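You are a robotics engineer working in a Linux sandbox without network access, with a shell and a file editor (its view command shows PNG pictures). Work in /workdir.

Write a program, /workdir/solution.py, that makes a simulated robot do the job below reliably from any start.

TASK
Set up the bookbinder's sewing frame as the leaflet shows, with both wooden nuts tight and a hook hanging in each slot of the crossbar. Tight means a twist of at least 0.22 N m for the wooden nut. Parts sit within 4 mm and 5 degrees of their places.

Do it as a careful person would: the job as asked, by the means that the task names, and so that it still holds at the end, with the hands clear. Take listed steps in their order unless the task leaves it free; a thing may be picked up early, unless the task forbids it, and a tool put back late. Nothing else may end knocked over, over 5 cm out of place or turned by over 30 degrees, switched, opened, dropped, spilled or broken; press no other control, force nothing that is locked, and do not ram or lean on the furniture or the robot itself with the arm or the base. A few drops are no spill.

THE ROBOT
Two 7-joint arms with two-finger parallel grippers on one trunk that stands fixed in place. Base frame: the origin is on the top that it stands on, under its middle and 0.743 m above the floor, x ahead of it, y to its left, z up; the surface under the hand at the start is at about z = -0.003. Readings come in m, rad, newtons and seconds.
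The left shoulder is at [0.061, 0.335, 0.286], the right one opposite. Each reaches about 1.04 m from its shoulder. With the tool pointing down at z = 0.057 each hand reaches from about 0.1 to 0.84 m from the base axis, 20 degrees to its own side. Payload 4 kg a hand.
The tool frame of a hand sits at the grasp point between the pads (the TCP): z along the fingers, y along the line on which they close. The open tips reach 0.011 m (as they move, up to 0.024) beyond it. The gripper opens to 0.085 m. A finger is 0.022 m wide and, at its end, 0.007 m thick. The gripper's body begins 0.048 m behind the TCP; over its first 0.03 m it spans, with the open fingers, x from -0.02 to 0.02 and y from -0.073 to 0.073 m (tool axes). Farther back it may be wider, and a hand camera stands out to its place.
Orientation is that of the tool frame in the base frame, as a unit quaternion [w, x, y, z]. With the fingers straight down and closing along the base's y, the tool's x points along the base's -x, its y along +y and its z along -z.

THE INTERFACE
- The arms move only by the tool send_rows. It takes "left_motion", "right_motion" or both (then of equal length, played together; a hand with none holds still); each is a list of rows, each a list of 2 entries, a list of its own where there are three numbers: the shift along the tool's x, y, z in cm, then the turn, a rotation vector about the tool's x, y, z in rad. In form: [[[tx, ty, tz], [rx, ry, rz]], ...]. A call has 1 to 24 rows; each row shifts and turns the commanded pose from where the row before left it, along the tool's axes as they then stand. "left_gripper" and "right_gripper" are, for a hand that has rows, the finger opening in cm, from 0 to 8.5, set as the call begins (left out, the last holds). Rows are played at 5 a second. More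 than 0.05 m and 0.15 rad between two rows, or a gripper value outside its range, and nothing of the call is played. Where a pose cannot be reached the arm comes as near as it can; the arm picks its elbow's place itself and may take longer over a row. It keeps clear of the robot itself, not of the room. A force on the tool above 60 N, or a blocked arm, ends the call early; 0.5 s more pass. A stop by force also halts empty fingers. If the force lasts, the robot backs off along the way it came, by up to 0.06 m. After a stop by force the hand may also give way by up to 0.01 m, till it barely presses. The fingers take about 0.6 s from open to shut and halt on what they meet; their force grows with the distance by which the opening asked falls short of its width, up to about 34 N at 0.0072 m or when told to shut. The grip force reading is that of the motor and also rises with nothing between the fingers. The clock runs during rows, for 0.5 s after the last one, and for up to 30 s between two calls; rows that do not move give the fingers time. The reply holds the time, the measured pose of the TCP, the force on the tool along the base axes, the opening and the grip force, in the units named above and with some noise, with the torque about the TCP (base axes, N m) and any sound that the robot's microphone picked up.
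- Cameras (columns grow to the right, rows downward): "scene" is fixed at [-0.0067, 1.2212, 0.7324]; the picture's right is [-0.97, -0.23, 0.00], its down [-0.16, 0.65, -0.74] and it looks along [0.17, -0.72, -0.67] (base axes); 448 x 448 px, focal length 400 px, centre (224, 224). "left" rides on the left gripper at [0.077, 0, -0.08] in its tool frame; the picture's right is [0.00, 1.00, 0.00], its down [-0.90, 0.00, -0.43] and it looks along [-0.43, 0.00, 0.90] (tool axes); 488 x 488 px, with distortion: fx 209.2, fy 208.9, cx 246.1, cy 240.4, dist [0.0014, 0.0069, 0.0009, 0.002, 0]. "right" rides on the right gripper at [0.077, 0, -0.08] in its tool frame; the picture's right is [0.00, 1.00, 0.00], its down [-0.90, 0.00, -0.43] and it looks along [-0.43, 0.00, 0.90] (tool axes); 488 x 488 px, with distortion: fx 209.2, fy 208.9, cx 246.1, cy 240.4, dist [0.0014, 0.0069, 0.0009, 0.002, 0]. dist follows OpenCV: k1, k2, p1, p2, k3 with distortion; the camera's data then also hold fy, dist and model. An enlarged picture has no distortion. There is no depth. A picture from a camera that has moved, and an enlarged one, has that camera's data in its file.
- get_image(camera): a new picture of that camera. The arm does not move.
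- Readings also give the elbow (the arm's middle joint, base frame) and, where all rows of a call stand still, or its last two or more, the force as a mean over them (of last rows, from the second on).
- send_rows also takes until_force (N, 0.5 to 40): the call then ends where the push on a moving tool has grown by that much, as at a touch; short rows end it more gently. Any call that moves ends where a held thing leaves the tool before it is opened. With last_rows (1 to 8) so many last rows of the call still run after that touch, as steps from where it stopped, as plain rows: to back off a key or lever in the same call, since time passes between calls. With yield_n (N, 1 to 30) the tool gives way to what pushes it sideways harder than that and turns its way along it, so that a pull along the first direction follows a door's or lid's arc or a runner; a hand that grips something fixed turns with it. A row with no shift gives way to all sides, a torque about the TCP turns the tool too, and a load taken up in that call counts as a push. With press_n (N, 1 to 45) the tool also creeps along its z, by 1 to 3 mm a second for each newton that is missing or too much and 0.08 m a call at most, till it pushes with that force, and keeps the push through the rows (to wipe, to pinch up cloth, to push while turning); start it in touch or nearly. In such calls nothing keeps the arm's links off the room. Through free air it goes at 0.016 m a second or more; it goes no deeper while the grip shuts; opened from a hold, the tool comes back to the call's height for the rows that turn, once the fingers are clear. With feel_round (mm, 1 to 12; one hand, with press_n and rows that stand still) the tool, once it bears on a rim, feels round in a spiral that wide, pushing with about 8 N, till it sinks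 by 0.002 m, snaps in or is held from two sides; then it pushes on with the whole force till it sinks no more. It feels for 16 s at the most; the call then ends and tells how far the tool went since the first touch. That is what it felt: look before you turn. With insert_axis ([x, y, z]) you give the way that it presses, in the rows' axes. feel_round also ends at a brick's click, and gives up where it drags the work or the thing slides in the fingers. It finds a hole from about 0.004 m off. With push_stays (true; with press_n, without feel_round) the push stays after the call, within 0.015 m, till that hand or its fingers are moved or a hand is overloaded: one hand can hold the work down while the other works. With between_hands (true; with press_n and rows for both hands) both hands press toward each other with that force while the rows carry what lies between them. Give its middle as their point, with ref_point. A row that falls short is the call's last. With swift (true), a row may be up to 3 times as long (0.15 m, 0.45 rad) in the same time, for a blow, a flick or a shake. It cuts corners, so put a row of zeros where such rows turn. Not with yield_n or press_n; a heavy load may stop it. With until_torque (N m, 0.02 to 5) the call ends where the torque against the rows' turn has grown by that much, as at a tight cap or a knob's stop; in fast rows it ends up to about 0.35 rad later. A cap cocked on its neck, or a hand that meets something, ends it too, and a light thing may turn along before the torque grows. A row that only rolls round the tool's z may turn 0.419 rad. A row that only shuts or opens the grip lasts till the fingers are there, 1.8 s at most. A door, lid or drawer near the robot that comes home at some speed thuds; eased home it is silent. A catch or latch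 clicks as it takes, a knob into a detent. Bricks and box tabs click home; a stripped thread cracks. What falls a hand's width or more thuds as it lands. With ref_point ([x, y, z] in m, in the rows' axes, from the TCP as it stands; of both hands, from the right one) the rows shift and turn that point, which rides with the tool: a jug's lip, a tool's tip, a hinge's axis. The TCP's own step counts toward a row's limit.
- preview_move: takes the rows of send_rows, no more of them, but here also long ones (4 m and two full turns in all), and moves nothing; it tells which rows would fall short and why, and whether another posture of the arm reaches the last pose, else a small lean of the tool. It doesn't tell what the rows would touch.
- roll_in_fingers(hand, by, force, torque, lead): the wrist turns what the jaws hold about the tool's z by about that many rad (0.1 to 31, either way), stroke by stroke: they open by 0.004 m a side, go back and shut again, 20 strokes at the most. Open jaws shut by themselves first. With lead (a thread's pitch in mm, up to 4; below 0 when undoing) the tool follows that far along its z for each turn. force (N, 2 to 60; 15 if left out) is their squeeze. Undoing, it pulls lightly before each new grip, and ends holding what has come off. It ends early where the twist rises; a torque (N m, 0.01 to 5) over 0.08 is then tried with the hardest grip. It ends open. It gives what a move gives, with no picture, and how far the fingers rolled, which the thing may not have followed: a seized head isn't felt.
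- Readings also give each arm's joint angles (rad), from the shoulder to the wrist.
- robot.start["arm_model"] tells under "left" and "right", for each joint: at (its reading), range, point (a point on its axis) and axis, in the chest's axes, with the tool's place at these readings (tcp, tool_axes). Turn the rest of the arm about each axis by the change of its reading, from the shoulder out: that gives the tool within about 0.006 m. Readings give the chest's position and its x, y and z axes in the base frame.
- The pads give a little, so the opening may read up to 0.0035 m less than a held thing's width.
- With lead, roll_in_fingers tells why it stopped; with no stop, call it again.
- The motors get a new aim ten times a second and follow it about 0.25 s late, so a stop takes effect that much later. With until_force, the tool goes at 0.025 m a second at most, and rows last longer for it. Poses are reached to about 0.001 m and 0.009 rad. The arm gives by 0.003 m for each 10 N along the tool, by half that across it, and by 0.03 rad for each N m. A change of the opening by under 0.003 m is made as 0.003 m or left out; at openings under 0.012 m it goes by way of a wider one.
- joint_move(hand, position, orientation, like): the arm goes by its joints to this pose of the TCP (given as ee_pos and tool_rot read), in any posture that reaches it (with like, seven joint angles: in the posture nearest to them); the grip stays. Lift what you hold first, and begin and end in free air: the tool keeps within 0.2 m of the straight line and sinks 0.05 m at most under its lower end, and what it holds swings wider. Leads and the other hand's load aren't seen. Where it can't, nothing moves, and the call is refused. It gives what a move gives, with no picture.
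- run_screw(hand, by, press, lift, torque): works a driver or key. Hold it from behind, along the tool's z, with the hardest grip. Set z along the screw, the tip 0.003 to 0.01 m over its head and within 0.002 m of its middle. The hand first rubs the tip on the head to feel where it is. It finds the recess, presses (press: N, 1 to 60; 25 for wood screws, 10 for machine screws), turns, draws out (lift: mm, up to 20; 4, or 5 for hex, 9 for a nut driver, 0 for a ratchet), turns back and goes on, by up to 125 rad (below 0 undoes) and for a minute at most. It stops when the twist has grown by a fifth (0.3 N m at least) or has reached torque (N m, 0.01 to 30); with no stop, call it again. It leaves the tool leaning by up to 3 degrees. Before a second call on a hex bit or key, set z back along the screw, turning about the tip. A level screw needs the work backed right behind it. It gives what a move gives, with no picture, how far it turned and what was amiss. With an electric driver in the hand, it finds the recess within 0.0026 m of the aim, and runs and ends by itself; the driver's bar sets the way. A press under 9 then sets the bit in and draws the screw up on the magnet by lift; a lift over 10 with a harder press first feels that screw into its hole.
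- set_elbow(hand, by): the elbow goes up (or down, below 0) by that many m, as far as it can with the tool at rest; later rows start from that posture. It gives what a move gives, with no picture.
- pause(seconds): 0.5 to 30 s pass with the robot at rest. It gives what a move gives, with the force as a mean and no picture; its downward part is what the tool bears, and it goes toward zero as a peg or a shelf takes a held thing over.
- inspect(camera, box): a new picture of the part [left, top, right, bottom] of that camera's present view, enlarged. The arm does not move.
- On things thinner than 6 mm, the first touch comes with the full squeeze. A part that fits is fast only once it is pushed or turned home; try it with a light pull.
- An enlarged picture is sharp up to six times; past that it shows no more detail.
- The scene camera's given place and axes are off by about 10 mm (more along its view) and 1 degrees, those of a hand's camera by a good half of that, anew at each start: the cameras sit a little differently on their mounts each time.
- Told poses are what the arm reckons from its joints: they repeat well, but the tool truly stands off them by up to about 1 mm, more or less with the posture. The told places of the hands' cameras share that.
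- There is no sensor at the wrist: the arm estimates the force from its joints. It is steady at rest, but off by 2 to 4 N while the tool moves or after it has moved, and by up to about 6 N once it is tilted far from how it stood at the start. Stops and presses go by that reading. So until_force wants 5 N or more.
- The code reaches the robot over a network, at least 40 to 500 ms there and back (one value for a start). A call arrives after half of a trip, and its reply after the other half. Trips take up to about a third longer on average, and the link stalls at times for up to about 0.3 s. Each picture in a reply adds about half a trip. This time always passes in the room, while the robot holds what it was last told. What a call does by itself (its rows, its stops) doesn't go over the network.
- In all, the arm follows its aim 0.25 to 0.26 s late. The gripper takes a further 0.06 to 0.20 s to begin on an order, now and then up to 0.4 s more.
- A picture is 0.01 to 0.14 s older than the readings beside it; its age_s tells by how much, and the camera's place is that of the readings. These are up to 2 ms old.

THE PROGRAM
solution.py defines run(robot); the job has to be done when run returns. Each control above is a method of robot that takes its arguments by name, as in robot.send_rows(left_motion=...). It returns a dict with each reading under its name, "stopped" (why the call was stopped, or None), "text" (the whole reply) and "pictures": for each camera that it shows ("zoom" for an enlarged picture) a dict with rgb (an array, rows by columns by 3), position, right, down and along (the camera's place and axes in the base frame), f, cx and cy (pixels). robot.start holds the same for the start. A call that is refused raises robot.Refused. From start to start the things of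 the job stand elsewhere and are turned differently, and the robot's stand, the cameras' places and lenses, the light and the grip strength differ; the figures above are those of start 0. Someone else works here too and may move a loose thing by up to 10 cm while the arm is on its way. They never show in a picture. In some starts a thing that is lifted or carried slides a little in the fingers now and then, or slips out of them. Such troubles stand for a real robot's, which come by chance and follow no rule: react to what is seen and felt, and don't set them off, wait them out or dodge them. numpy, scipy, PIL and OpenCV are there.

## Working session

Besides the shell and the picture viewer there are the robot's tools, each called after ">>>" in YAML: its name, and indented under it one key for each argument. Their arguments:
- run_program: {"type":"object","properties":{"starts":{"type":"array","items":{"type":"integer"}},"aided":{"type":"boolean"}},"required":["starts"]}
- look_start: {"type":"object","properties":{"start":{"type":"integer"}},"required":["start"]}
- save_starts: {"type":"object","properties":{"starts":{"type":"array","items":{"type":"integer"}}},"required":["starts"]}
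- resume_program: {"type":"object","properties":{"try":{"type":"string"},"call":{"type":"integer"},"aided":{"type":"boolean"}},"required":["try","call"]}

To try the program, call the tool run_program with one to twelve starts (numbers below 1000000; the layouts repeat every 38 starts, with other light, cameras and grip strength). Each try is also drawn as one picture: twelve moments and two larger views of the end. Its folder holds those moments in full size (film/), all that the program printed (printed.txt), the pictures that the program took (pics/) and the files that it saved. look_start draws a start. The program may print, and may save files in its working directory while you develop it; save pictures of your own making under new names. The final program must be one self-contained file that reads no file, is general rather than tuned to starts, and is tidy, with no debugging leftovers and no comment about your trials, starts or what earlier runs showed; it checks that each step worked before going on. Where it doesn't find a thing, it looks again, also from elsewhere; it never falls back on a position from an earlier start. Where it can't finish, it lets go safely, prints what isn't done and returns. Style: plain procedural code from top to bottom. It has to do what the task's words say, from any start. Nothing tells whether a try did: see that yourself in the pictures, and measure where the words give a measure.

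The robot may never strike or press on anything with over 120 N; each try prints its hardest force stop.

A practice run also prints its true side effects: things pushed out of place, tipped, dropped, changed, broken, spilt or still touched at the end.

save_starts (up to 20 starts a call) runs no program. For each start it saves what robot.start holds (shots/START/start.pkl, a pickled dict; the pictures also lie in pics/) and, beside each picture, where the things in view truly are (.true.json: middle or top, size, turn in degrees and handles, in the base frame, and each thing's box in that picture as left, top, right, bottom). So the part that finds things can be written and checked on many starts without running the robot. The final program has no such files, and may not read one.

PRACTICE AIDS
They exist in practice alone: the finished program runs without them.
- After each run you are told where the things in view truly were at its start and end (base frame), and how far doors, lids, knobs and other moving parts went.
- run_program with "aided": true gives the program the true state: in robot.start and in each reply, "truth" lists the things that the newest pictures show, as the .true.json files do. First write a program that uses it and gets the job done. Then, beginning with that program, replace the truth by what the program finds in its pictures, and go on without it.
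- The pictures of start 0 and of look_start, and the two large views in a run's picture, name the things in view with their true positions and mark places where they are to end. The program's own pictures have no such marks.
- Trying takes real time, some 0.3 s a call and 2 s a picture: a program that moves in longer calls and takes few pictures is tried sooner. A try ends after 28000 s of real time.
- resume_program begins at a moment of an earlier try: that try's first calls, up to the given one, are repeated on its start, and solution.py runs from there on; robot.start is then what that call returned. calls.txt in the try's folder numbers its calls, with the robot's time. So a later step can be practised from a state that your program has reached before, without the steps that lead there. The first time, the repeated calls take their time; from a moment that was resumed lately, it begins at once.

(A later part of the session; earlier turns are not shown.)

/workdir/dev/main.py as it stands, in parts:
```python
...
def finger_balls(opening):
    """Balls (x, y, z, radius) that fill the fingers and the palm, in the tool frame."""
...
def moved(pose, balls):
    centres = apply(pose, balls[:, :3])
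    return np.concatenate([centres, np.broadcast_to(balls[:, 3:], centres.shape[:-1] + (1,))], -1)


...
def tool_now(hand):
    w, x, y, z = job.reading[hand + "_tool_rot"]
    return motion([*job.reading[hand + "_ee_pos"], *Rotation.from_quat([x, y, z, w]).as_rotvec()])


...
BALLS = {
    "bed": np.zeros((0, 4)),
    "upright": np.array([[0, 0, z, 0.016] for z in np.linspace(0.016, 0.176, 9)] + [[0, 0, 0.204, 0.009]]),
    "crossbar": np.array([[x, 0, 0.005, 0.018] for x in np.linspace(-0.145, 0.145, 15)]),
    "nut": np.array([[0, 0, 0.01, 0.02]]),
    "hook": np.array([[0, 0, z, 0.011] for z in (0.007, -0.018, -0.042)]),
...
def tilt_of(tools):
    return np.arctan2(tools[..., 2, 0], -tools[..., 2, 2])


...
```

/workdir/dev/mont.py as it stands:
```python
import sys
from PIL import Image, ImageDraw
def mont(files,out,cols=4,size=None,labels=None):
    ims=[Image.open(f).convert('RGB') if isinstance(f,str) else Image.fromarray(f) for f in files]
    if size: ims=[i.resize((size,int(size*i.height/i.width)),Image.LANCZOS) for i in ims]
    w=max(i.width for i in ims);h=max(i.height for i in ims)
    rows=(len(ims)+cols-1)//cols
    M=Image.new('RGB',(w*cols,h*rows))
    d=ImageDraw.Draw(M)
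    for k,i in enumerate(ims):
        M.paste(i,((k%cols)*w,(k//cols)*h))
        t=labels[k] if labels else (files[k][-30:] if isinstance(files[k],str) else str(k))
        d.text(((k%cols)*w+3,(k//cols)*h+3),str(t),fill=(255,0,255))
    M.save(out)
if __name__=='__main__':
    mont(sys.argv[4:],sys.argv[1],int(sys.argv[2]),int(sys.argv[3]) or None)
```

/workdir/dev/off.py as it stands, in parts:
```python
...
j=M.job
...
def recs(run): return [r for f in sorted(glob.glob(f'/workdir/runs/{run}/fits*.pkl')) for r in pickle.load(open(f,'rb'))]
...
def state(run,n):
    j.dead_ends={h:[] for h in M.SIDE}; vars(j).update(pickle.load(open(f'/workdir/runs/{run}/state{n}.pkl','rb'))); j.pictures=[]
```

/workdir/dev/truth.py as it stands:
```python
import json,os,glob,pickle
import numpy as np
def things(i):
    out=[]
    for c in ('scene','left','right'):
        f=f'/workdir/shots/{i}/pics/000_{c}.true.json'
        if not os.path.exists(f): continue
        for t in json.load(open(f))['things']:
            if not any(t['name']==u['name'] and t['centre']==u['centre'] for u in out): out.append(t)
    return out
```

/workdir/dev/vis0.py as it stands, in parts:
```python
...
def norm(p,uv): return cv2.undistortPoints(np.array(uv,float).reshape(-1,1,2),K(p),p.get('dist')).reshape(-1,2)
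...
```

```bash
cd /workdir; cat src/e_plan.py
```

```text
# ---------------------------------------------------------------- planning a move

WIDTH = {"crossbar": 0.034, "nut": 0.04, "hook": 0.02}
ENTRY = {"upright": TENON, "crossbar": UPRIGHT_HEIGHT - SHOULDER_HEIGHT, "nut": 0.0155, "hook": 0.052}
PROUD = {"upright": 0.0, "crossbar": 0.0, "nut": 0.0115, "hook": 0.005}  # how far over its seat a part may be let go
SYMMETRY = {"upright": 4, "crossbar": 2, "nut": 32, "hook": 1}
HELD_AT = {"upright": (0.135, 0.1, 0.06), "nut": (0.016,), "hook": (0.012,)}  # where on its axis a lying part is gripped
# The best tilt of the hand at a seat, and the greatest at which its camera sees the part go in.
TILTS = {"upright": (-0.45, -0.1), "crossbar": (0.0, 0.8), "nut": (0.0, 0.93), "hook": (0.0, 0.2)}
KNOB_FLATS = (np.arange(16) + 0.5) * np.pi / 8
TURN_STEP = np.pi / 24


def tilt_of(tools):
    return np.arctan2(tools[..., 2, 0], -tools[..., 2, 2])


def grip_width(kind, pose):
    return job.scale * WIDTH.get(kind, 0.014 if stands(pose) else 0.024)


def tool_over(place, width, yaw, tilt):
    """The tool pose that holds something of this width with the finger tips just clear of the place under it."""
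    height = 0.003 + PAD * np.cos(tilt) + 0.011 * np.abs(np.sin(tilt))
    return shift(*place.T) @ shift(z=height) @ downward(yaw, tilt) @ shift(z=PAD - tip_length(width))


def holds_on(kind, pose):
    """Where a part can be gripped: places on its x and z axes, how far the tips may go below that, and their yaw."""
    if kind == "crossbar":
        return grid([0, -0.03, 0.03, -0.06, 0.06], [0], [0], [0, np.pi])
    if lies(pose):
        by_the_faces = grid([0], [MIDDLE[kind]], [0], [] if kind == "upright" else [-np.pi / 2, np.pi / 2])
        return np.vstack([grid([0], HELD_AT[kind], [RADIUS[kind]], [0, np.pi]), by_the_faces])
    lowest = SHOULDER_HEIGHT if kind == "upright" else 0 if stands(pose) else 2 * MIDDLE[kind]
    return grid([0], [lowest], [0], KNOB_FLATS if kind == "hook" else np.arange(16) * np.pi / 8)


def grasps(kind, pose):
    """Tool poses that take a part as it rests, and a cost for each."""
    x, z, below, yaws, tilts = np.array([[*hold, tilt] for hold in holds_on(kind, pose) for tilt in np.arange(-6, 7) * 0.15]).T
    places = apply(pose, np.c_[x, 0 * x, z] * job.scale) - np.outer(below * job.scale, [0, 0, 1])
    tools = tool_over(places, grip_width(kind, pose), heading(pose[:3, 2 * lies(pose)]) + yaws, tilts)
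    costs = 30 * np.hypot(x, z - z[0])
    if lies(pose):
        costs += 2 * np.sin(yaws) ** 2
    elif kind == "hook":  # its bow shows best at an angle
        costs += 4 * np.cos(yaws) ** 8 + np.sin(yaws) ** 8
    room = cKDTree(apply(pose, BALLS[kind][:, :3] * job.scale)).query(apply(tools, HAND_BALLS[:, :3]))[0] - HAND_BALLS[:, 3]
    return tools, np.where(room.min(1) > 0.015, costs, np.inf)


def drawn_back(tools, kind, pose, by=HOVER):
    """Grasps drawn back from a part: straight up from a standing upright or a hanging hook, else along the fingers."""
    return shift(z=by) @ tools if kind in ("upright", "hook") and stands(pose) else tools @ shift(z=-by)


def reach_cost(hand, hovers, tools, width, part):
    """What it costs to go from hovers to these tool poses with the fingers open."""
    joints = posture(hand, np.stack([hovers, tools]))
    cost = crowding(hand, joints, width + SPARE, 0.04, skip=[part], both_arms=False).sum(0)
    return np.where(np.abs(joints[0] - joints[1]).max(-1) < 1.0, cost, np.inf)


def place_cost(hand, tools, width, part, seat, ease=0.0):
    """What it costs to come down to these tool poses with a part; ease widens the limits that a plan has to keep."""
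    cost, tilts = np.full(tools.shape[:-2], np.inf), tilt_of(tools)
    best, most = TILTS[part.kind] if stands(seat.pose) else (0.0, 0.93)
    fair = (tilts > -0.93 - ease) & (tilts < most + ease) & (np.abs(tools[..., 2, 1]) < 0.11 + ease)
    hovers = shift(z=HOVER + seat.entry - 0.1 * ease) @ tools[fair]
    cost[fair] = reach_cost(hand, hovers, tools[fair], width, part) + 3 * np.abs(tilts[fair] - best)
    return cost


def carrying_costs(part, seat):
    """The cost of taking a held part to each of a seat's goals."""
    return place_cost(hand_with(part), goals_of(seat) @ inv(part.in_hand), part.width, part, seat, ease=0.2)


def plan_move(part, pose, seat):
    """The cheapest way to take a part from pose to a seat: its cost, the hand and the grasp."""
    picks, costs = grasps(part.kind, pose)
    width, options = grip_width(part.kind, pose), []
    for tried in part.tried:
        costs = costs + 2 * np.exp(-norm(picks - tried, axis=(1, 2)) ** 2)
    for hand in SIDE:
        hovers = drawn_back(picks, part.kind, pose)
        effort = 0.1 * np.minimum(norm(posture(hand, hovers) - joints_now(hand), axis=-1), 3)
        total = costs + effort + reach_cost(hand, hovers, picks, width, part)
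        fair = np.isfinite(total)
        holds = inv(pose) @ picks[fair]
        total[fair] += place_cost(hand, goals_of(seat)[:, None] @ holds, width, part, seat).min(0)
        if part.kind == "hook" and stands(pose):  # which way its bow opens shows only once it is lifted
            total[fair] += np.minimum(place_cost(hand, goals_of(seat)[0] @ turn("z", np.pi) @ holds, width, part, seat), 50)
        options.append((total.min(), hand, picks[total.argmin()]))
    return min(options, key=lambda option: option[0])


def goals_of(seat):
    """The poses in which a part fills this seat."""
    return (np.eye(4) if seat.base is None else seat.base.pose) @ seat.pose @ turns(seat.symmetry)


def new_seat(kind, base, pose):
    """A place for a part, relative to the part that it is built on; without one, a spare place on the table."""
    if base is None:
        return SimpleNamespace(kind=kind, base=None, pose=pose, symmetry=32 if lies(pose) else 1, entry=0.01, proud=0.01)
    return SimpleNamespace(kind=kind, base=base, pose=pose, symmetry=SYMMETRY[kind], entry=ENTRY[kind] * job.scale,
                           proud=PROUD[kind] * job.scale)


def seat_for(part, seat):
    """A fallen hook is gripped from the side; it is hung either way round, and turned afterwards."""
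    return SimpleNamespace(**{**vars(seat), "symmetry": 2}) if part.kind == "hook" and part.fallen else seat


def plan_for(part, seat):
    """The cost of taking a part to a seat, from where it rests or as it is held."""
    return carrying_costs(part, seat).min() if hand_with(part) else plan_move(part, part.pose, seat)[0]


def spare_seats(part):
    """Free places on the table where the part can be set down."""
    random, rests = job.random, [shift()] * (part.kind != "hook")
    if part.kind != "crossbar":
        rests.append(sized(shift(-MIDDLE[part.kind], 0, RADIUS[part.kind]) @ LYING @ turn("z", np.pi / 2)))
    spots = shift(*random.choice(job.ground.data, 3000).T, job.table) @ turn("z", random.uniform(0, 2 * np.pi, 3000))
    poses = spots @ random.choice(rests, 3000)
    centres = apply(poses, BALLS[part.kind][:, :3] * job.scale)[..., :2]
    things = np.vstack([TRUNK_BALLS] + [part_balls(other) for other in job.parts if other is not part])
    free = ((cKDTree(np.vstack([things[:, :2], job.obstacles.data[:, :2]])).query(centres)[0].min(1) > 0.06)
            & (job.ground.query(centres[:, :, None] + circle(0.05, 6))[0].max((1, 2)) < 0.015))
    return [new_seat(part.kind, None, pose) for pose in poses[free][:120]]


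def spare_seat(part, seat):
    """A place on the table where the part can be set down to be gripped in a way that reaches the seat."""
    spares = spare_seats(part)
    costs = [plan_for(part, spare) + min(plan_move(part, spare.pose, seat)[0], 100) + 4 * norm((spare.pose - part.pose)[:2, 3])
             for spare in spares]
    if np.isinf(min(costs, default=np.inf)):
        raise Trouble(f"no grasp takes the {part.kind} to its place")
    return spares[np.argmin(costs)]


def plan_turning(part):
    """The hand and the tool poses, TURN_STEP apart, of a long and free clockwise stroke from flat to flat of a part."""
    width, options = grip_width(part.kind, part.pose), []
    place = np.r_[part.pose[:2, 3], goals_of(part.seat)[0, 2, 3]]
    yaws = heading(part.pose[:3, 0]) + KNOB_FLATS[0] - TURN_STEP * np.arange(92)
    for hand in SIDE:
        for tilt in np.arange(-4, 5) * 0.15:
            tools = tool_over(place, width, yaws, tilt + 0 * yaws)
            jumps = np.abs(np.diff(posture(hand, tools), axis=0)).max(-1) > 0.4
            costs = np.where(jumps, np.inf, reach_cost(hand, shift(z=HOVER) @ tools[:-1], tools[:-1], width, part))
            for count in (40, 31, 25, 16, 7):
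                worst = np.lib.stride_tricks.sliding_window_view(costs, count)[::3].max(1)
                options.append((worst.min() + 10 * abs(tilt) + 60 / count, hand, tools[3 * worst.argmin():][:count]))
    cost, hand, stroke = min(options, key=lambda option: option[0])
    if np.isinf(cost):
        raise Trouble(f"no hand can turn the {part.kind}")
    return hand, stroke
```

```bash
cd /workdir; cat dev/lg.sh; cat solution.py; cat dev/wrap.py; ls runs | tail -12; tail -40 runs/031_start121/log.txt | cut -c1-260
```

```text
#!/bin/bash
# lg.sh run from to [all]
awk -v a=$2 -v b=$3 '$1>=a && $1<=b' /workdir/runs/$1/log.txt | { [ -n "$4" ] && cat || grep -v "send_"; } | sed -E "s/ moved \[[^]]*\]//; s/stopped in row ([0-9]+) \([a-z ]*\)/stop \1/; s/; the commanded pose.*//; s/([0-9]\.[0-9]{4})[0-9]+/\1/g; s/  +/ /g" | cut -c1-170
import sys; sys.path.insert(0,'/workdir/dev')
import main as M, wrap
def run(robot): wrap.go(robot,M,max_trouble=10)
"""Development wrapper: runs dev/main.py, logs against the truth and saves what the fits saw."""
import sys,pickle,time,traceback,copy,os
import numpy as np
np.set_printoptions(precision=1,suppress=True,linewidth=200,legacy='1.25')
NAME={'bed':'sewing frame bed','upright':'frame upright','crossbar':'crossbar','nut':'wooden nut','hook':'tape hook'}
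CENTRE={'bed':(0,-.049,-.017),'upright':(0,0,.1065),'crossbar':(0,0,.01),'nut':(0,0,.0125),'hook':(0,0,-.0193)}
STRIP=False
DROP={}
def go(robot,M,max_trouble=99,body=None):
    j=M.job; log=open('log.txt','w'); truth={'now':[],'all':[]}; recs=[]; t0=time.time()
    def L(*a): print('%6.1f'%j.reading.get('time',0),*a,file=log,flush=True)
    class Spy:
        start=robot.start; Refused=robot.Refused
        def __getattr__(s,name):
            f=getattr(robot,name)
            def g(**kw):
                if 'until_torque' in kw and max(j.reading[h+'_finger_force'] for h in M.SIDE)>41 and STRIP: kw['until_torque']=3
                try: r=f(**kw)
                except robot.Refused as e:
                    h=kw.get('hand'); L('REFUSED',name,e,h and j.reading[h+'_joint angles'],np.round(kw.get('like',0),2).tolist()); raise
                if r.get('truth'): truth['last']=r['truth']
                if r.get('truth') and r.get('pictures'):
                    truth['now']=list(r['truth'])+(truth['now'] if name=='inspect' else [])
                    for t in r['truth']:
                        if not any(t['name']==u['name'] and np.allclose(t['centre'],u['centre'],atol=.003) for u in truth['all']): truth['all'].append(t)
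                if name in('send_rows','joint_move','roll_in_fingers'):
                    h=kw.get('hand') or ('left' if 'left_motion' in kw else 'right')
                    extra=[l[:170] for l in r['text'].split('\n') if l and not l.startswith(('left_','right_','chest','time','left joints','right joints','stopped'))]
                    opts={k:v for k,v in kw.items() if k not in(h+'_motion','hand','position','orientation','like')}
                    if r['stopped'] or extra or opts: print('%6.1f'%r['time'],'  ',name[:5],h[0],opts,'p',r[h+'_ee_pos'],'F',r[h+'_force'],'M',r[h+'_moment'],'w',r[h+'_grip_width'],(r['stopped'] or '').replace('the force on the tool changed by as much as was asked','force')[:200],extra or '',file=log,flush=True)
                return r
            return g
    np_=M.new_picture
    def new_picture(hand,data):
        p=np_(hand,data); p.data=dict(data,rgb=np.asarray(data['rgb'],np.uint8)); p.reading={k:v for k,v in j.reading.items() if k not in('pictures','text','truth')}; return p
    M.new_picture=new_picture
    def err(part):
        c=M.apply(part.pose,np.array([CENTRE[part.kind]])*j.scale)[0]; ts=[t for t in truth['now'] if t['name']==NAME[part.kind]] or [t for t in truth['all'] if t['name']==NAME[part.kind]]
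        if not ts: return 'at %s'%(c*1000)
        t=min(ts,key=lambda t:np.linalg.norm(c-t['centre'])); sym={'upright':90,'nut':1,'hook':360 if part.pose[2,3]>.15 else 180}.get(part.kind,180); yaw=np.degrees(np.arctan2(part.pose[1,0],part.pose[0,0]))
        return 'at %s err %s yaw %.1f tilt %.1f/%s'%((c*1000).round(),(c-t['centre'])*1000,(yaw-t['yaw']+sym/2)%sym-sym/2,np.degrees(np.arccos(min(1,part.pose[2,2]))),t['tilt'])
    def record(tag,part,before,pictures,support):
        L(tag,part.kind,'sup %.2f'%support,'moved',(part.pose-before)[:3,3]*1000,err(part))
        recs.append(1); pickle.dump([dict(tag=tag,kind=part.kind,before=before,after=part.pose,support=support,pictures=[(p.hand,p.data,p.reading) for p in pictures],truth=truth['now'],scale=j.scale,table=j.table,mount=dict(j.mount),others=[(q.kind,q.pose) for q in j.parts if q is not part],held={h:(q.kind,q.in_hand,q.pose) for h,q in j.held.items() if q and q is not part})],open('fits%03d.pkl'%len(recs),'wb'))
    me=M.measure
    def measure(part,poses,pictures,*a,**k):
        b=poses[0]; s=me(part,poses,pictures,*a,**k); record({'measure_held':'held','measure_base':'base'}.get(sys._getframe(1).f_code.co_name,'rest'),part,b,pictures,s); return s
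    M.measure=measure
    ts=M.take_stock; su=M.suspects; surveys=[]
    def snapshot():
        snap=dict(raw=[(p.hand,p.data,p.reading) for p in j.pictures],depths=[p.depth for p in j.pictures],votes=list(j.votes),cloud=j.cloud,mount=dict(j.mount),known_free=j.known_free,reading=j.pictures[-1].reading if j.pictures else None,truth=list(truth['all']),scale=j.scale,table=j.table,parts=[(q.kind,q.pose) for q in j.parts])
        pickle.dump(snap,open('survey%s.pkl'%(len(surveys) or ''),'wb')); surveys.append(1); truth['now']=[]
    def take_stock():
        snapshot(); ts(); L('stock scale %.4f table %.1f'%(j.scale,j.table*1000),'bed',err(j.bed))
        for p in j.parts: L('  found',p.kind,err(p))
    def suspects(kind):
        snapshot(); r=su(kind)
        for p,poses in [e for e in r if M.is_wanted(e[0])][:3]: L('  suspect',len(surveys)-1,kind,len(poses),err(p))
        return r
    M.take_stock=take_stock; M.suspects=suspects
    sv=M.survey
    def survey(*a): truth['all'].clear(); sv(*a)
    M.survey=survey; states=[]
    def state():
        pickle.dump({k:v for k,v in vars(j).items() if k not in('robot','pictures','first_pictures','reading')}|dict(reading={k:v for k,v in j.reading.items() if k!='pictures'}),open('state%d.pkl'%len(states),'wb')); states.append(1); return len(states)-1
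    def traced(name,show=lambda r:''):
        f=getattr(M,name)
        def g(*a,**k):
            name in('lower','let_nut_go','plan_turning') or L('>',name,*[x if isinstance(x,str) else getattr(x,'kind','') for x in a])
            try: r=f(*a,**k)
            except M.Trouble as e: L('!!',name,e,'state',state()); raise
            if show(r): L('<',name,show(r))
            return r
        setattr(M,name,g)
    for n in('survey','put_down','tighten','seek','set_aside','spare_seat','look_at','set_true','reach_for'): traced(n)
    M.FINISH.update(nut=M.tighten,hook=M.set_true); mb=M.measure_bow
    def measure_bow(part,pictures):
        b=part.pose; mb(part,pictures)
        if part.seat and pictures: record('side',part,b,pictures,1)
    M.measure_bow=measure_bow
    traced('pick_up',lambda h:'%s tilt %.0f'%(h,np.degrees(M.tilt_of(j.aim[h])))); traced('lower',lambda r:'short %.1f'%(r*1000))
    traced('plan_turning',lambda r:'%s tilt %.0f n %d'%(r[0],np.degrees(M.tilt_of(r[1][0])),len(r[1])))
    traced('let_nut_go',lambda r:'%.2f'%r)
    sw=M.swing; rnd=np.random.default_rng(int(1e4*robot.start['left_ee_pos'][0])+len(DROP))
    def swing(hand,*a):
        sw(hand,*a); p=j.held[hand]
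        if p and DROP.get(p.kind,0)>0 and not p.fallen and rnd.random()<.45:
            DROP[p.kind]-=1; L('TEST DROP',p.kind,p.pose[:3,3]*1000); j.robot.send_rows(**{hand+'_motion':[M.STILL],hand+'_gripper':8.5}); M.set_grip(hand,0)
    M.swing=swing
    bo=M.back_off; count=[]
    def back_off(*a):
        count.append(1)
        if len(count)>max_trouble: raise KeyboardInterrupt
        return bo(*a)
    M.back_off=back_off
    try: body(Spy(),L,truth,recs,record) if body else M.run(Spy())
    except KeyboardInterrupt: print('stopped by the wrapper')
    except Exception: traceback.print_exc(file=log); print(traceback.format_exc()[-400:])
    if truth['now']: import fin; L('FINAL',fin.report(truth['now']))
    state(); L('end; real %.0f s, cpu %.0f s, %d MB'%(time.time()-t0,time.process_time(),__import__('resource').getrusage(0).ru_maxrss/1024))
031_start124
031_start125
031_start126
031_start128
031_start130
031_start131
bows.pkl
drops.pkl
held2.pkl
held3.pkl
heldhooks.pkl
sides.pkl
 782.0    send_ l {'swift': True} p [0.1573, 0.2981, 0.2437] F [-0.4, 1.1, -0.9] M [-0.17, 0.01, 0.11] w 0.0596  
 783.7    send_ l {'left_gripper': 0} p [0.1573, 0.2981, 0.2438] F [0.2, 0.6, -0.7] M [-0.13, 0.11, 0.12] w 0.0432  
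 785.4    send_ l {'until_torque': 0.5} p [0.1571, 0.2971, 0.2437] F [-1.1, 0.1, -1.9] M [0.1, 0.02, 0.04] w 0.0432  
 787.5    send_ l {'left_gripper': 5.931570317508488} p [0.1571, 0.2972, 0.2436] F [-1.0, 0.1, -2.0] M [0.07, 0.03, 0.03] w 0.0596  
 787.5 < let_nut_go -0.02
 788.9    send_ l {'swift': True} p [0.1577, 0.298, 0.2432] F [-1.0, -0.3, -1.7] M [0.17, -0.1, -0.02] w 0.0596  
 790.5    send_ l {'left_gripper': 0} p [0.1577, 0.298, 0.2433] F [-0.6, -0.9, -1.8] M [0.25, -0.04, -0.05] w 0.0416  
 793.0    send_ l {'until_torque': 0.5} p [0.1575, 0.2974, 0.2437] F [-1.5, 0.4, 1.3] M [-0.18, -0.33, 0.1] w 0.0416  
 795.9    send_ l {'left_gripper': 5.931570317508488} p [0.1571, 0.2977, 0.2435] F [-1.5, 0.3, 0.5] M [0.0, -0.19, 0.02] w 0.0596  
 795.9 < let_nut_go 0.08
 797.3    send_ l {'swift': True} p [0.1578, 0.2974, 0.2434] F [-0.9, 0.0, 0.4] M [0.01, -0.18, 0.03] w 0.0596  
 798.9    send_ l {'left_gripper': 0} p [0.158, 0.2974, 0.2436] F [-0.7, 0.4, -1.0] M [-0.06, -0.11, 0.05] w 0.0432  
 809.4    send_ l {'left_gripper': 5.931570317508488} p [0.158, 0.2966, 0.2434] F [-0.1, 1.1, -0.2] M [-0.17, -0.09, 0.03] w 0.0596  
 809.4 < let_nut_go 0.00
 811.1    send_ l {'left_gripper': 0} p [0.158, 0.2966, 0.2435] F [-0.2, 0.8, -0.2] M [-0.14, -0.09, 0.03] w 0.0432  
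Traceback (most recent call last):
  File "/workdir/dev/wrap.py", line 96, in go
    try: body(Spy(),L,truth,recs,record) if body else M.run(Spy())
                                                      ~~~~~^^^^^^^
  File "/workdir/dev/main.py", line 1713, in run
    persist(next_step, 40)
    ~~~~~~~^^^^^^^^^^^^^^^
  File "/workdir/dev/main.py", line 1704, in persist
    if not step():
           ~~~~^^
  File "/workdir/dev/main.py", line 1654, in next_step
    FINISH[part.kind](part)
    ~~~~~~~~~~~~~~~~~^^^^^^
  File "/workdir/dev/wrap.py", line 70, in g
    try: r=f(*a,**k)
           ~^^^^^^^^
  File "/workdir/dev/main.py", line 1588, in tighten
    stops = stops + 1 if follow(hand, sinking[nearest(stroke, job.aim[hand]) + 1:], until_torque=MOST_TWIST) else 0
                         ~~~~~~^^^^^^^^^^^^^^^^^^^^^^^^^^^^^^^^^^^^^^^^^^^^^^^^^^^^^^^^^^^^^^^^^^^^^^^^^^^^^
  File "/workdir/dev/main.py", line 203, in follow
    job.aim[hand] = poses[-1]
                    ~~~~~^^^^
IndexError: index -1 is out of bounds for axis 0 with size 0
 811.1 FINAL u[ 0.3 0. -0.5] y0.0 t0 u[-0.3 0. -0.5] y0.0 t0 c[ 0. 0. -0.1] y0.0 t0 n[ 0.7 0. 10.7] y-0.0 t0 n[ 0.3 0. -0.3] y0.0 t0 h[ -93. -257. -138.5] y-84.0 t0 h[ -87. -316. -138.5] y-84.0 t0 h[ -81. -376. -138.5] y-84.0 t0
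 811.1 end; real 1398 s, cpu 206 s, 392 MB
```

```bash
cd /workdir; cat dev/off.py; cat dev/ed.py; cat dev/build.py
```

```text
import sys,os; sys.path.insert(0,'/workdir/dev'); os.system('python /workdir/dev/build.py')
import main as M, pickle, numpy as np, time, cv2, glob
from mont import mont
from truth import things
np.set_printoptions(precision=4,suppress=True,linewidth=200,legacy='1.25')
j=M.job
def load(run,n=''):
    d=pickle.load(open(f'/workdir/runs/{run}/survey{n}.pkl','rb')); j.snapshot=d
    class R: start=d['reading']
    M.begin(R); j.mount=d['mount']; j.votes=d['votes'] if 'depths' in d else []; j.cloud=d['cloud']; j.known_free=d['known_free']
    for hand,data,reading in d['raw']:
        j.reading=reading; p=M.new_picture(hand,data); p.rgb=data['rgb']
        if 'depths' in d: p.depth=d['depths'][len(j.pictures)]; j.pictures.append(p)
        else: M.add_to_map(p)
    if 'depths' not in d:
        d['depths']=[p.depth for p in j.pictures]; d['votes']=j.votes; pickle.dump(d,open(f'/workdir/runs/{run}/survey.pkl','wb'))
    j.reading=d['reading']; M.rebuild_map()
    T=list(d['truth']); i=int(run.split('start')[1])%38
    for t in things(i if i!=9 else 47):
        if not any(t['name']==u['name'] and np.allclose(t['centre'][:2],u['centre'][:2],atol=.004) for u in T): T.append(t)
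    return T
def topview(T=(),k=2):
    X=j.cloud; H=np.full((220,140),-1.,np.float32); i=np.round((X[:,1]+1)/.01).astype(int); c=np.round((X[:,0]+.3)/.01).astype(int); ok=(i>=0)&(c>=0)&(i<220)&(c<140)
    np.maximum.at(H,(i[ok],c[ok]),X[ok,2]); v=cv2.applyColorMap(np.clip((H+.05)*255/.35,0,255).astype(np.uint8),cv2.COLORMAP_TURBO)[...,::-1]*(H>-.5)[...,None]
    G=M.grid(np.arange(220)*.01-1,np.arange(140)*.01-.3)[:,::-1]; out=((G@j.room[:,:2].T+j.room[:,2]).max(1)>0).reshape(220,140); v[out&(H<-.5)]=70
    v=cv2.resize(v.astype(np.uint8),None,fx=k,fy=k,interpolation=0); px=lambda p:(int((p[0]+.305)*100*k),int((p[1]+1.005)*100*k))
    for t in T:
        if t['name'] in('wooden nut','frame upright','crossbar','tape hook'): cv2.circle(v,px(t['centre']),4,(255,255,255))
    for p in j.pictures: cv2.circle(v,px(p.pose[:3,3]),1,(255,0,255),-1)
    return np.ascontiguousarray(v[::-1])
RUNS=sorted({int(f.split('/')[3].split('start')[1]):f.split('/')[3] for f in sorted(glob.glob('/workdir/runs/*/survey.pkl')) if f.split('/')[3]>'014'}.values(),key=lambda r:int(r.split('start')[1]))

NAME={'bed':'sewing frame bed','upright':'frame upright','crossbar':'crossbar','nut':'wooden nut','hook':'tape hook'}
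def truepose(kind,t,s):
    c=np.array(t['centre']); T=M.shift(*c)@M.turn('z',np.radians(t['yaw']))
    if kind=='upright' and t['tilt']>45: T=T@M.turn('x',-np.pi/2)
    return T@M.shift(*(np.array({'bed':(0,.049,.017),'upright':(0,0,-.1065),'crossbar':(0,0,-.01),'nut':(0,0,-.0125),'hook':(0,0,.0193)}[kind])*s))
def tscale(T): b=[t for t in T if t['name']=='sewing frame bed'][0]; return b['size'][0]/.34,b['foot_top_z'][0]

def recs(run): return [r for f in sorted(glob.glob(f'/workdir/runs/{run}/fits*.pkl')) for r in pickle.load(open(f,'rb'))]
def setup(r):
    class R: start=r['pictures'][0][2]
    M.begin(R); j.mount=r['mount']; j.scale=r['scale']; j.table=r['table']; j.parts=[M.new_part(k,p) for k,p in r['others']]; pics=[]
    for h,d,rd in r['pictures']:
        j.reading=rd; p=M.new_picture(h,d); p.rgb=d['rgb']; pics.append(p)
    for h,(k,ih,P) in r.get('held',{}).items():
        q=[q for q in j.parts if q.kind==k and np.allclose(q.pose,P)][0]; q.in_hand=ih; j.held[h]=q
    if r['tag']=='held':
        for p in pics: p.pose=pics[-1].tool@np.linalg.inv(p.tool)@p.pose; p.tool=pics[-1].tool
    return M.new_part(r['kind'],r['before']),pics
def true_of(r):
    ts=[t for t in r['truth'] if t['name']==NAME[r['kind']]]
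    return min((truepose(r['kind'],t,r['scale']) for t in ts),key=lambda P:np.linalg.norm(P[:3,3]-r['after'][:3,3])) if ts else None
def draw(p,part,names,k=1.5,crop=None):
    im=cv2.resize(p.rgb,None,fx=k,fy=k,interpolation=cv2.INTER_CUBIC); E=np.vstack([M.EDGES[n] for n in names]); X=M.outline(p,part.pose,E)[0]; seen=M.in_sight(p,part,X)
    for u,s in zip((M.project(p,X)+.5)*k-.5,seen):
        if s: cv2.circle(im,(int(u[0]*16),int(u[1]*16)),18,(0,255,255),-1,cv2.LINE_AA,4)
    return im
def load2(run,n):
    """a later survey, with the first one's pictures"""
    load(run); first=j.pictures; T0=j.snapshot['truth']; s=pickle.load(open(f'/workdir/runs/{run}/survey1.pkl','rb'))['scale']
    ghosts=[M.new_part(k,truepose(k,t,s)) for t in load(run) for k in M.COUNT if t['name']==NAME[k]]
    load(run,n); d=j.snapshot; j.first_pictures=first; j.scale,j.table=d['scale'],d['table']; j.parts=[M.new_part(k,p) for k,p in d['parts']]; j.in_vain=1
    j.first_places=np.vstack([M.part_balls(g) for g in ghosts]); j.erased+=[M.part_balls(p)[:,:3] for p in j.parts]; M.rebuild_map()
    j.bed=M.new_part('bed',truepose('bed',[t for t in T0 if t['name']==NAME['bed']][0],s))
    return d['truth']
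def state(run,n):
    j.dead_ends={h:[] for h in M.SIDE}; vars(j).update(pickle.load(open(f'/workdir/runs/{run}/state{n}.pkl','rb'))); j.pictures=[]
def sub(f,a,b,n=1):
    s=open('/workdir/src/'+f).read(); assert s.count(a)==n,(f,a,s.count(a)); open('/workdir/src/'+f,'w').write(s.replace(a,b))
def fn(f,name,new):
    s=open('/workdir/src/'+f).read(); i=s.index('def '+name+'('); k=s.find('\n\n\n',i); k=len(s)-1 if k<0 else k
    open('/workdir/src/'+f,'w').write(s[:i]+new.strip('\n')+s[k:] if new else s[:i]+s[k+3:])
import glob
open('/workdir/dev/main.py','w').write(''.join(open(f).read() for f in sorted(glob.glob('/workdir/src/*.py'))))
```

```bash
cd /workdir; dev/lg.sh 031_start128 1150 1400 a | tail -40; ls runs/031_start128 | head -80 | tr '\n' ' '; grep -n "" runs/031_start128/calls.txt | tail -50 | cut -c1-200
```

```text
1159.5 rest hook sup 0.89 at [119. 135. 59.] err [-0.2 0.5 1.6] yaw 0.4 tilt 0.0/0
1161.6 send_ l {'left_gripper': 3.6768} p [0.121, 0.1356, 0.1763] F [-3.2, 1.0, 0.0] M [-0.21, -0.51, 0.04] w 0.0367 
1165.2 send_ l {'until_force': 7} p [0.121, 0.1352, 0.1065] F [-0.5, 1.2, 0.6] M [-0.31, -0.17, -0.05] w 0.0367 
1166.2 rest hook sup 0.95 at [118. 136. 59.] err [-0.5 0.5 1.6] yaw 0.7 tilt 0.0/0
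1167.9 send_ l {'left_gripper': 0} p [0.1211, 0.135, 0.1067] F [-0.3, 1.3, 0.6] M [-0.32, -0.17, -0.04] w 0.0192 
1170.5 < pick_up left tilt -9
1170.5 > put_down left hook
1188.5 held hook sup 0.92 at [536. 338. 296.] err [0.3 0.4 0.7] yaw 0.5 tilt 0.9/0
1188.5 base crossbar sup 0.79 at [493. 287. 202.] err [-1.1 -0.8 1.5] yaw 0.4 tilt 0.0/0
1207.0 held hook sup 0.91 at [534. 337. 296.] err [-0.2 0.2 1.3] yaw 0.3 tilt 0.6/1
1207.0 base crossbar sup 0.69 at [494. 288. 202.] err [-0.1 -0.2 0.8] yaw 0.3 tilt 0.0/0
1219.4 send_ l {'until_force': 6.5} p [0.5369, 0.3381, 0.2397] F [-1.8, 2.7, 5.1] M [-0.45, -0.02, 0.16] w 0.0192 
1220.2 < lower short -0.8
1221.2 send_ l {'left_gripper': 3.6768} p [0.5369, 0.3381, 0.2397] F [-0.8, 2.7, 0.3] M [-0.47, -0.08, 0.16] w 0.0364 
1224.4 send_ l {'left_gripper': 8.5} p [0.537, 0.3383, 0.3102] F [0.2, 2.1, -0.1] M [-0.38, -0.07, -0.19] w 0.0852 
1230.3 base crossbar sup 0.75 at [494. 288. 202.] err [-0. 0.1 0.6] yaw 0.4 tilt 0.0/0
1230.3 rest hook sup 0.94 at [535. 337. 192.] err [-0.4 0.5 0.8] yaw 0.4 tilt 0.0/0
1230.3 > set_true hook
1241.3 rest hook sup 0.73 at [535. 337. 192.] err [-0.3 -1.1 0.6] yaw 0.4 tilt 0.0/0
1241.3 side hook sup 1.00 at [535. 337. 192.] err [-0.3 -1.1 0.6] yaw 0.4 tilt 0.0/0
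1241.3 > look_at crossbar 
1253.4 rest nut sup 0.73 at [405. 180. 224.] err [-0.2 0.1 0.1] yaw 0.4 tilt 0.0/0
1253.4 rest nut sup 0.74 at [585. 397. 224.] err [0.2 0.7 0.2] yaw 0.4 tilt 0.0/0
1253.4 rest hook sup 0.94 at [495. 289. 192.] err [-0.4 -0.3 0.6] yaw -0.6 tilt 0.0/0
1253.4 rest hook sup 0.73 at [457. 242. 191.] err [ 0.2 -0.1 -0.3] yaw -33.6 tilt 0.0/0
1253.4 rest hook sup 0.88 at [535. 338. 191.] err [-0.3 -0.1 0.4] yaw 0.4 tilt 0.0/0
1259.2 FINAL u[0.4 0.9 0.2] y0.0 t0 u[ 0.3 -0. 0.2] y0.0 t0 c[0.3 0.4 0.7] y1.0 t0 n[ 0.3 -0. 0.3] y-0.0 t0 n[0.4 0.9 0.3] y-0.0 t0 h[-0.4 -0.2 0.9] y-1.0 t0 h[-5.6 0.9 0
1259.2 end; real 1713 s, cpu 216 s, 351 MB
calls.txt film film.png fits001.pkl fits002.pkl fits003.pkl fits004.pkl fits005.pkl fits006.pkl fits007.pkl fits008.pkl fits009.pkl fits010.pkl fits011.pkl fits012.pkl fits013.pkl fits014.pkl fits015.pkl fits016.pkl fits017.pkl fits018.pkl fits019.pkl fits020.pkl fits021.pkl fits022.pkl fits023.pkl fits024.pkl fits025.pkl fits026.pkl fits027.pkl fits028.pkl fits029.pkl fits030.pkl fits031.pkl fits032.pkl fits033.pkl fits034.pkl fits035.pkl fits036.pkl fits037.pkl fits038.pkl fits039.pkl fits040.pkl fits041.pkl fits042.pkl fits043.pkl fits044.pkl fits045.pkl fits046.pkl fits047.pkl fits048.pkl fits049.pkl fits050.pkl fits051.pkl fits052.pkl fits053.pkl fits054.pkl fits055.pkl fits056.pkl fits057.pkl fits058.pkl fits059.pkl fits060.pkl fits061.pkl fits062.pkl fits063.pkl fits064.pkl fits065.pkl fits066.pkl fits067.pkl fits068.pkl fits069.pkl fits070.pkl log.txt pics printed.txt solution.py state0.pkl survey.pkl 710:710 1188.7 s inspect
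711:711 1188.9 s inspect
712:712 1203.2 s joint_move
713:713 1204.3 s pause
714:714 1204.4 s get_image
715:715 1204.5 s inspect
716:716 1204.6 s inspect
717:717 1205.9 s send_rows
718:718 1207.0 s pause
719:719 1207.0 s get_image
720:720 1207.2 s inspect
721:721 1207.5 s inspect
722:722 1211.4 s send_rows
723:723 1212.2 s send_rows
724:724 1213.0 s send_rows
725:725 1213.9 s send_rows
726:726 1214.7 s send_rows
727:727 1219.4 s send_rows
728:728 1220.2 s send_rows
729:729 1221.2 s send_rows
730:730 1222.8 s send_rows
731:731 1224.4 s send_rows
732:732 1226.6 s joint_move
733:733 1227.7 s pause
734:734 1227.7 s get_image
735:735 1227.9 s inspect
736:736 1228.0 s inspect
737:737 1229.2 s send_rows
738:738 1230.3 s pause
739:739 1230.4 s get_image
740:740 1230.5 s inspect
741:741 1230.7 s inspect
742:742 1236.1 s joint_move
743:743 1237.5 s joint_move
744:744 1238.6 s pause
745:745 1238.7 s get_image
746:746 1238.8 s inspect
747:747 1240.2 s send_rows
748:748 1241.3 s pause
749:749 1241.4 s get_image
750:750 1241.5 s inspect
751:751 1245.3 s joint_move
752:752 1249.8 s joint_move
753:753 1250.8 s pause
754:754 1250.9 s get_image
755:755 1252.3 s send_rows
756:756 1253.4 s pause
757:757 1253.5 s get_image
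758:758 1257.1 s joint_move
759:759 1259.2 s joint_move
```

```bash
cd /workdir; cat src/c_parts.py
```

```text
# ---------------------------------------------------------------- the parts' shapes, at their nominal size

def line(start, end, radius=0.0):
    """Edge points (position, direction, radius); with a radius, the edge is one flank of a rod."""
    start, way = np.array(start, float), np.subtract(end, start)
    count = int(np.clip(norm(way) / 0.003, 3, 8) + norm(way) / 0.02)
    spots = start + way * np.linspace(0.12, 0.88, count)[:, None]
    return np.c_[spots, np.tile([*unit(way), radius], (count, 1))]


def rod(radius, bottom, top):
    return np.vstack([line((0, 0, bottom), (0, 0, top), side * radius) for side in (1, -1)])


def ring(radius, z, x=0.0, count=24):
    axes = turn("z", np.arange(count) * 2 * np.pi / count)
    return np.c_[radius * axes[:, :3, 0] + [x, 0, z], axes[:, :3, 1], np.zeros(count)]


def oblong(half_x, half_y, z, x=0.0, y=0.0):
    corners = [(x + i * half_x, y + j * half_y, z) for i, j in ((1, 1), (-1, 1), (-1, -1), (1, -1))]
    return np.vstack([line(corners[k - 1], corners[k]) for k in range(4)])


POST_X, SLOT_X = (-0.135, 0.135), (-0.063, 0.0, 0.063)
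PITCH = 0.002
BED_HEIGHT, TENON, SHOULDER_HEIGHT, UPRIGHT_HEIGHT, BAR_HEIGHT, STAND_HEIGHT = 0.034, 0.026, 0.177, 0.213, 0.02, 0.075

# Origins: the middle of the bed's slot, on its top; the underside of a hook's knob; else the middle of the underside.
EDGES = {
    "bed": np.vstack([oblong(0.1695, 0.0945, -0.0015, y=-0.049), oblong(0.104, 0.0037, -0.001)]
                     + [oblong(0.0102, 0.0102, -0.0012, x) for x in POST_X]),
    "upright": np.vstack([rod(0.012, 0.04, 0.164), rod(0.007, 0.178, 0.2), ring(0.017, TENON), ring(0.017, 0.034),
                          ring(0.016, 0.17), ring(0.016, SHOULDER_HEIGHT), ring(0.007, SHOULDER_HEIGHT, count=12),
                          ring(0.004, UPRIGHT_HEIGHT, count=12)]),
    "tenon": np.vstack([oblong(0.0101, 0.0101, 0.001)]
                       + [line((x, y, 0), (x, y, 0.02)) for x, y in grid([-0.0101, 0.0101], [-0.0101, 0.0101])]),
    "crossbar": np.vstack([oblong(0.16, 0.0169, BAR_HEIGHT - 0.0015)] + [ring(0.0076, BAR_HEIGHT, x) for x in POST_X]
                          + [oblong(0.0118, 0.0028, BAR_HEIGHT - 0.0012, x) for x in SLOT_X]),
    "chamfers": np.vstack([oblong(0.0132, 0.0042, BAR_HEIGHT, x) for x in SLOT_X]),
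    "nut": np.vstack([ring(0.0072, 0), ring(0.0198, 0.0008), rod(0.0198, 0, 0.018), ring(0.0198, 0.0172),
                      ring(0.018, 0.0185), ring(0.0156, 0.0222)]),
    "hook": np.vstack([ring(0.009, 0), ring(0.008, 0.015), rod(0.0095, 0, 0.014)]),
    "rail": np.vstack([line((-0.035, y, -0.0005), (0.035, y, -0.0005)) for y in (-0.0158, 0.0158)]),
    "shank": rod(0.0016, -0.031, 0),
}
# The middle line of a hook's wire, from the shank round the bow, which opens toward -x.
WIRE = np.vstack([[0, 0, -0.02], [0, 0, -0.0326], 0.00745 * turn("y", np.linspace(-0.85, 3.38, 12))[:, :3, 0] + [0, 0, -0.0434]])
WIRE_THICKNESS = 0.0032
RAIL = grid(np.linspace(-0.03, 0.03, 7), [-0.01, 0, 0.01], [-0.008])  # the stand's rail under a hook
# Solid pieces on a part's z axis: bottom, top, half length, half width (0 for a round piece).
SOLIDS = {
    "bed": [],
    "upright": [(0.001, TENON, 0.0101, 0.0101), (TENON, 0.034, 0.017, 0), (0.034, 0.17, 0.012, 0),
                (0.17, SHOULDER_HEIGHT, 0.016, 0), (SHOULDER_HEIGHT, 0.21, 0.007, 0), (0.21, UPRIGHT_HEIGHT, 0.004, 0)],
    "crossbar": [(0, BAR_HEIGHT - 0.0015, 0.16, 0.017)],
    "nut": [(0, 0.0175, 0.0198, 0), (0.0175, 0.0222, 0.0156, 0)],
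    "hook": [(0, 0.0135, 0.009, 0), (0.0135, 0.015, 0.008, 0)],
}
BALLS = {
    "bed": np.zeros((0, 4)),
    "upright": np.array([[0, 0, z, 0.016] for z in np.linspace(0.016, 0.176, 9)] + [[0, 0, 0.204, 0.009]]),
    "crossbar": np.array([[x, 0, 0.005, 0.018] for x in np.linspace(-0.145, 0.145, 15)]),
    "nut": np.array([[0, 0, 0.01, 0.02]]),
    "hook": np.array([[0, 0, z, 0.011] for z in (0.007, -0.018, -0.042)]),
}
MIDDLE = {"upright": 0.106, "crossbar": 0.01, "nut": 0.011, "hook": 0.007}  # of a part's bulk, on its z axis
RADIUS = {"upright": 0.0165, "nut": 0.0198, "hook": 0.0095}


def sized(pose):
    """A pose that is given at the nominal size, at the size of this kit."""
    return pose * [1, 1, 1, 0] + shift(*np.moveaxis(pose[..., :3, 3] * job.scale, -1, 0)) * [0, 0, 0, 1]


def stands(pose):
    return pose[..., 2, 2] > 0.7


def lies(pose):
    return abs(pose[2, 2]) <= 0.7


def new_part(kind, pose):
    return SimpleNamespace(kind=kind, pose=pose, in_hand=None, width=None, seat=None, done=False, fallen=False, tried=[], setbacks=0)


def middle_of(part):
    return (part.pose @ shift(z=MIDDLE[part.kind] * job.scale))[:3, 3]


def part_balls(part):
    return moved(part.pose, BALLS[part.kind] * job.scale)


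def hides(kind, pose, eye, points, slack):
    """Which of points a part, grown by slack, hides from eye."""
    start = apply(inv(pose), points) / job.scale
    way = apply(inv(pose), eye[None]) / job.scale - start + 1e-9
    hidden = np.zeros(len(points), bool)
    for bottom, top, length, width in SOLIDS[kind]:
        box = np.array([[-length, -(width or length), bottom], [length, width or length, top]]) + [[-slack], [slack]]
        shares = (box[:, None] - start) / way
        enter, leave = np.maximum(shares.min(0).max(-1), 0), np.minimum(shares.max(0).min(-1), 1)
        nearest = np.clip(-(start * way)[:, :2].sum(1) / (way[:, :2] ** 2).sum(1), enter, leave)
        hidden |= (enter < leave) & ((width > 0) | (norm((start + way * nearest[:, None])[:, :2], axis=1) < length + slack))
    return hidden


# ---------------------------------------------------------------- measuring a part

OFFSETS = np.linspace(-2, 2, 65)
SLOPE = cv2.getGaussianKernel(13, 2)[:, 0] * np.arange(-6, 7) / 0.8
FAINT = 0.01  # the squared step in log colour at which an edge counts half
STIFFNESS = 0.02
STARTS = 100


def outline(picture, pose, edges):
    """Where edges lie as seen from a picture: points, their directions, the ways across them and a pixel's size."""
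    centres = apply(pose, edges[:, :3] * job.scale)
    along = edges[:, 3:6] @ np.swapaxes(pose[..., :3, :3], -1, -2)
    sight = centres - picture.pose[:3, 3]
    across = unit(np.cross(along, sight))
    pixel = np.abs(sight @ picture.pose[:3, 2])[..., None] / picture.focal[0]
    return centres + across * edges[:, 6:] * job.scale, along, across, pixel


def in_sight(picture, part, points):
    pixels, in_gap = project(picture, points), np.abs(apply(inv(picture.tool), points)[:, 1]) < picture.opening / 2
    free = np.where(in_gap, sample(picture.past_palm, pixels), sample(picture.free, pixels)) > 0
    for other in job.parts:
        if other is not part and not (part.seat and other is part.seat.base):
            pose = picture.tool @ other.in_hand if other is job.held[picture.hand] else other.pose
            free &= ~hides(other.kind, pose, picture.pose[:3, 3], points, 0.001)
    return free & ~hides(part.kind, part.pose, picture.pose[:3, 3], points, -0.0003)


def edge_profiles(part, pictures, edges, reach, axes):
    """The contrast along a line across each edge point, and how far each way of moving the part moves the point on it."""
    strengths, rates = [np.zeros((0, len(OFFSETS)))], [np.zeros((0, 8))]
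    for picture in pictures:
        seen = in_sight(picture, part, outline(picture, part.pose, edges)[0])
        points, along, across, pixel = outline(picture, part.pose, edges[seen])
        width = np.maximum(reach, 2.5 * pixel)
        patch = (points[:, None, None] + (across * width)[:, None, None] * OFFSETS[:, None, None]
                 + (along * np.maximum(pixel, 0.0003))[:, None, None] * np.arange(-2, 3)[:, None])
        profiles = log_colours(picture, project(picture, patch)).mean(2)
        strengths.append((correlate1d(profiles, SLOPE, axis=1, mode="nearest") ** 2).sum(-1))
        arms = points - part.pose[:3, 3]
        rates.append(np.c_[across @ axes[:3, :3], np.cross(points - axes[:3, 3], across) @ axes[:3, :3],
                           np.cross(arms, across) @ part.pose[:3, 2], (arms * across).sum(1)] / width)
    return np.vstack(strengths), np.vstack(rates)


def fit(part, pictures, leeway, reaches, names, axes=None):
    """Moves a part until its edges lie on those in the pictures; returns the share of them that is there.

    leeway holds how far it may be off: three shifts and three turns along axes (by default the base frame's, set
    at the part), a turn about its own axis, and its size. The edges with these names are sought within each of
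    reaches in turn.
    """
    axes = shift(*part.pose[:3, 3]) if axes is None else axes
    edges, random, travelled = np.vstack([EDGES[name] for name in names]), np.random.default_rng(0), np.zeros(8)
    for reach in reaches:
        strength, rate = edge_profiles(part, pictures, edges, reach, axes)
        if len(rate) < 12:
            return 0.0
        rate, stiffness = rate * leeway, STIFFNESS * len(rate)
        crests = strength / (strength + FAINT) * (strength == maximum_filter1d(strength, 3))
        steps = random.normal(size=(STARTS, 8)) * np.linspace(0, 1.5 * reach / reaches[0], STARTS)[:, None]
        for blur in np.geomspace(0.35, 0.12, 8):
            bell = np.exp(-0.5 * ((OFFSETS[:, None] - OFFSETS) / blur) ** 2)
            cells = np.arange(len(rate)), np.clip(np.round(16 * steps @ rate.T + 32), 0, 64).astype(int)
            weights, pulls = (crests @ bell)[cells], (crests * OFFSETS @ bell)[cells]
            normal = np.tensordot(weights, rate[:, :, None] * rate[:, None], 1) + np.eye(8) * stiffness * blur**2
            steps = np.linalg.solve(normal, (pulls @ rate - travelled * stiffness * blur**2)[..., None])[..., 0]
        step = steps[(weights.sum(1) - stiffness / 2 * ((travelled + steps) ** 2).sum(1)).argmax()]
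        travelled += step
        part.pose = axes @ motion(step * leeway) @ inv(axes) @ part.pose @ turn("z", step[6] * leeway[6])
        job.scale *= 1 + step[7] * leeway[7]
    near = np.abs(OFFSETS - (rate @ step)[:, None]) < 0.3
    return ((strength * near).max(1) > 0.4 * (strength.max(1) + 0.002)).sum() / max(len(rate), 60)
```

```bash
cd /workdir/dev; cat > t1.py <<'E'
from off import *
run='031_start128'
R=recs(run)
state(run,0)
for r in R:
    if r['tag']=='side':
        print('side',r['after'][:3,3])
        seen=[]
        for h,d,rd in r['pictures']:
            if rd[h+'_ee_pos'] in seen: continue
            seen.append(rd[h+'_ee_pos'])
            j.reading=rd; T=M.tool_now(h); B=M.moved(T,np.vstack([M.finger_balls(.085),M.HAND_BALLS]))
            print(h,rd['time'],T[:3,3],'tilt',np.degrees(M.tilt_of(T)),rd[h+'_joint angles'], 'in hook frame',(np.linalg.inv(r['after'])@T)[:3,3])
            for k,P in r['others']+[('hook',r['after'])]:
                if k=='bed': continue
                O=M.moved(P,M.BALLS[k]*j.scale); D=np.linalg.norm(B[:,None,:3]-O[:,:3],axis=-1)-B[:,None,3]-O[:,3]
                if D.min()<.04: print('    ',k,P[:3,3],'gap %.1f'%(D.min()*1000),np.unravel_index(D.argmin(),D.shape))
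E
python t1.py
```

```text
side [0.4932 0.2868 0.2109]
right 997.3 [0.3974 0.348  0.2355] tilt -40.176688373592434 [1.353, 1.03, -0.033, 0.641, 0.723, 1.306, 1.733] in hook frame [ 0.0101 -0.1132  0.0246]
right 999.8 [0.4041 0.2789 0.2357] tilt -40.180121253141614 [1.333, 0.824, 0.012, 1.07, 0.738, 1.105, 1.614] in hook frame [ 0.0607 -0.0657  0.0248]
     crossbar [0.4947 0.2889 0.1913] gap 18.5 (5, 12)
     upright [0.4041 0.1808 0.0073] gap 31.4 (6, 9)
     nut [0.4059 0.1813 0.2098] gap 19.2 (6, 0)
side [0.4947 0.2894 0.2119]
left 1048.4 [0.417  0.3709 0.2367] tilt -39.8924373081899 [-0.632, 0.414, -0.021, 1.834, -0.602, 1.332, -0.775] in hook frame [-0.0093 -0.1123  0.0248]
left 1051.4 [0.4861 0.3773 0.2363] tilt -39.8924373081899 [-0.562, 0.534, -0.028, 1.627, -0.618, 1.368, -0.88] in hook frame [-0.06   -0.0649  0.0244]
     crossbar [0.4944 0.2889 0.1916] gap 18.6 (0, 3)
     upright [0.5831 0.3955 0.0072] gap 32.4 (1, 9)
     nut [0.5846 0.3969 0.212 ] gap 20.7 (1, 0)
side [0.4524 0.2393 0.2118]
left 1142.0 [0.3742 0.3208 0.2373] tilt -40.16050292196804 [-0.552, 0.29, 0.028, 2.035, -0.651, 1.262, -0.74] in hook frame [-0.011  -0.1124  0.0255]
left 1144.5 [0.4438 0.3274 0.2365] tilt -40.080818583495386 [-0.487, 0.412, 0.012, 1.84, -0.672, 1.281, -0.838] in hook frame [-0.0613 -0.0639  0.0247]
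     crossbar [0.4943 0.2882 0.1916] gap 19.5 (0, 6)
     hook [0.4945 0.2876 0.2119] gap 23.5 (0, 0)
side [0.5347 0.3369 0.2116]
left 1238.6 [0.4736 0.2419 0.2363] tilt -40.26193617041265 [0.578, 0.623, -0.009, 1.463, 0.531, 1.55, 0.744] in hook frame [0.1122 0.0135 0.0247]
     crossbar [0.494  0.2881 0.1912] gap 14.3 (0, 11)
     upright [0.4041 0.1808 0.0073] gap 29.8 (2, 9)
     nut [0.4052 0.1804 0.2097] gap 17.6 (2, 0)
     hook [0.4941 0.2876 0.2115] gap 28.2 (5, 0)
     hook [0.4521 0.2383 0.2119] gap 7.9 (0, 0)
left 1241.3 [0.5427 0.2486 0.2361] tilt -40.26193617041265 [0.511, 0.745, 0.009, 1.225, 0.557, 1.609, 0.869] in hook frame [0.0629 0.0625 0.0245]
     crossbar [0.494  0.2881 0.1912] gap 19.0 (0, 8)
     hook [0.4941 0.2876 0.2115] gap 22.6 (0, 0)
     hook [0.4521 0.2383 0.2119] gap 24.0 (0, 0)
```

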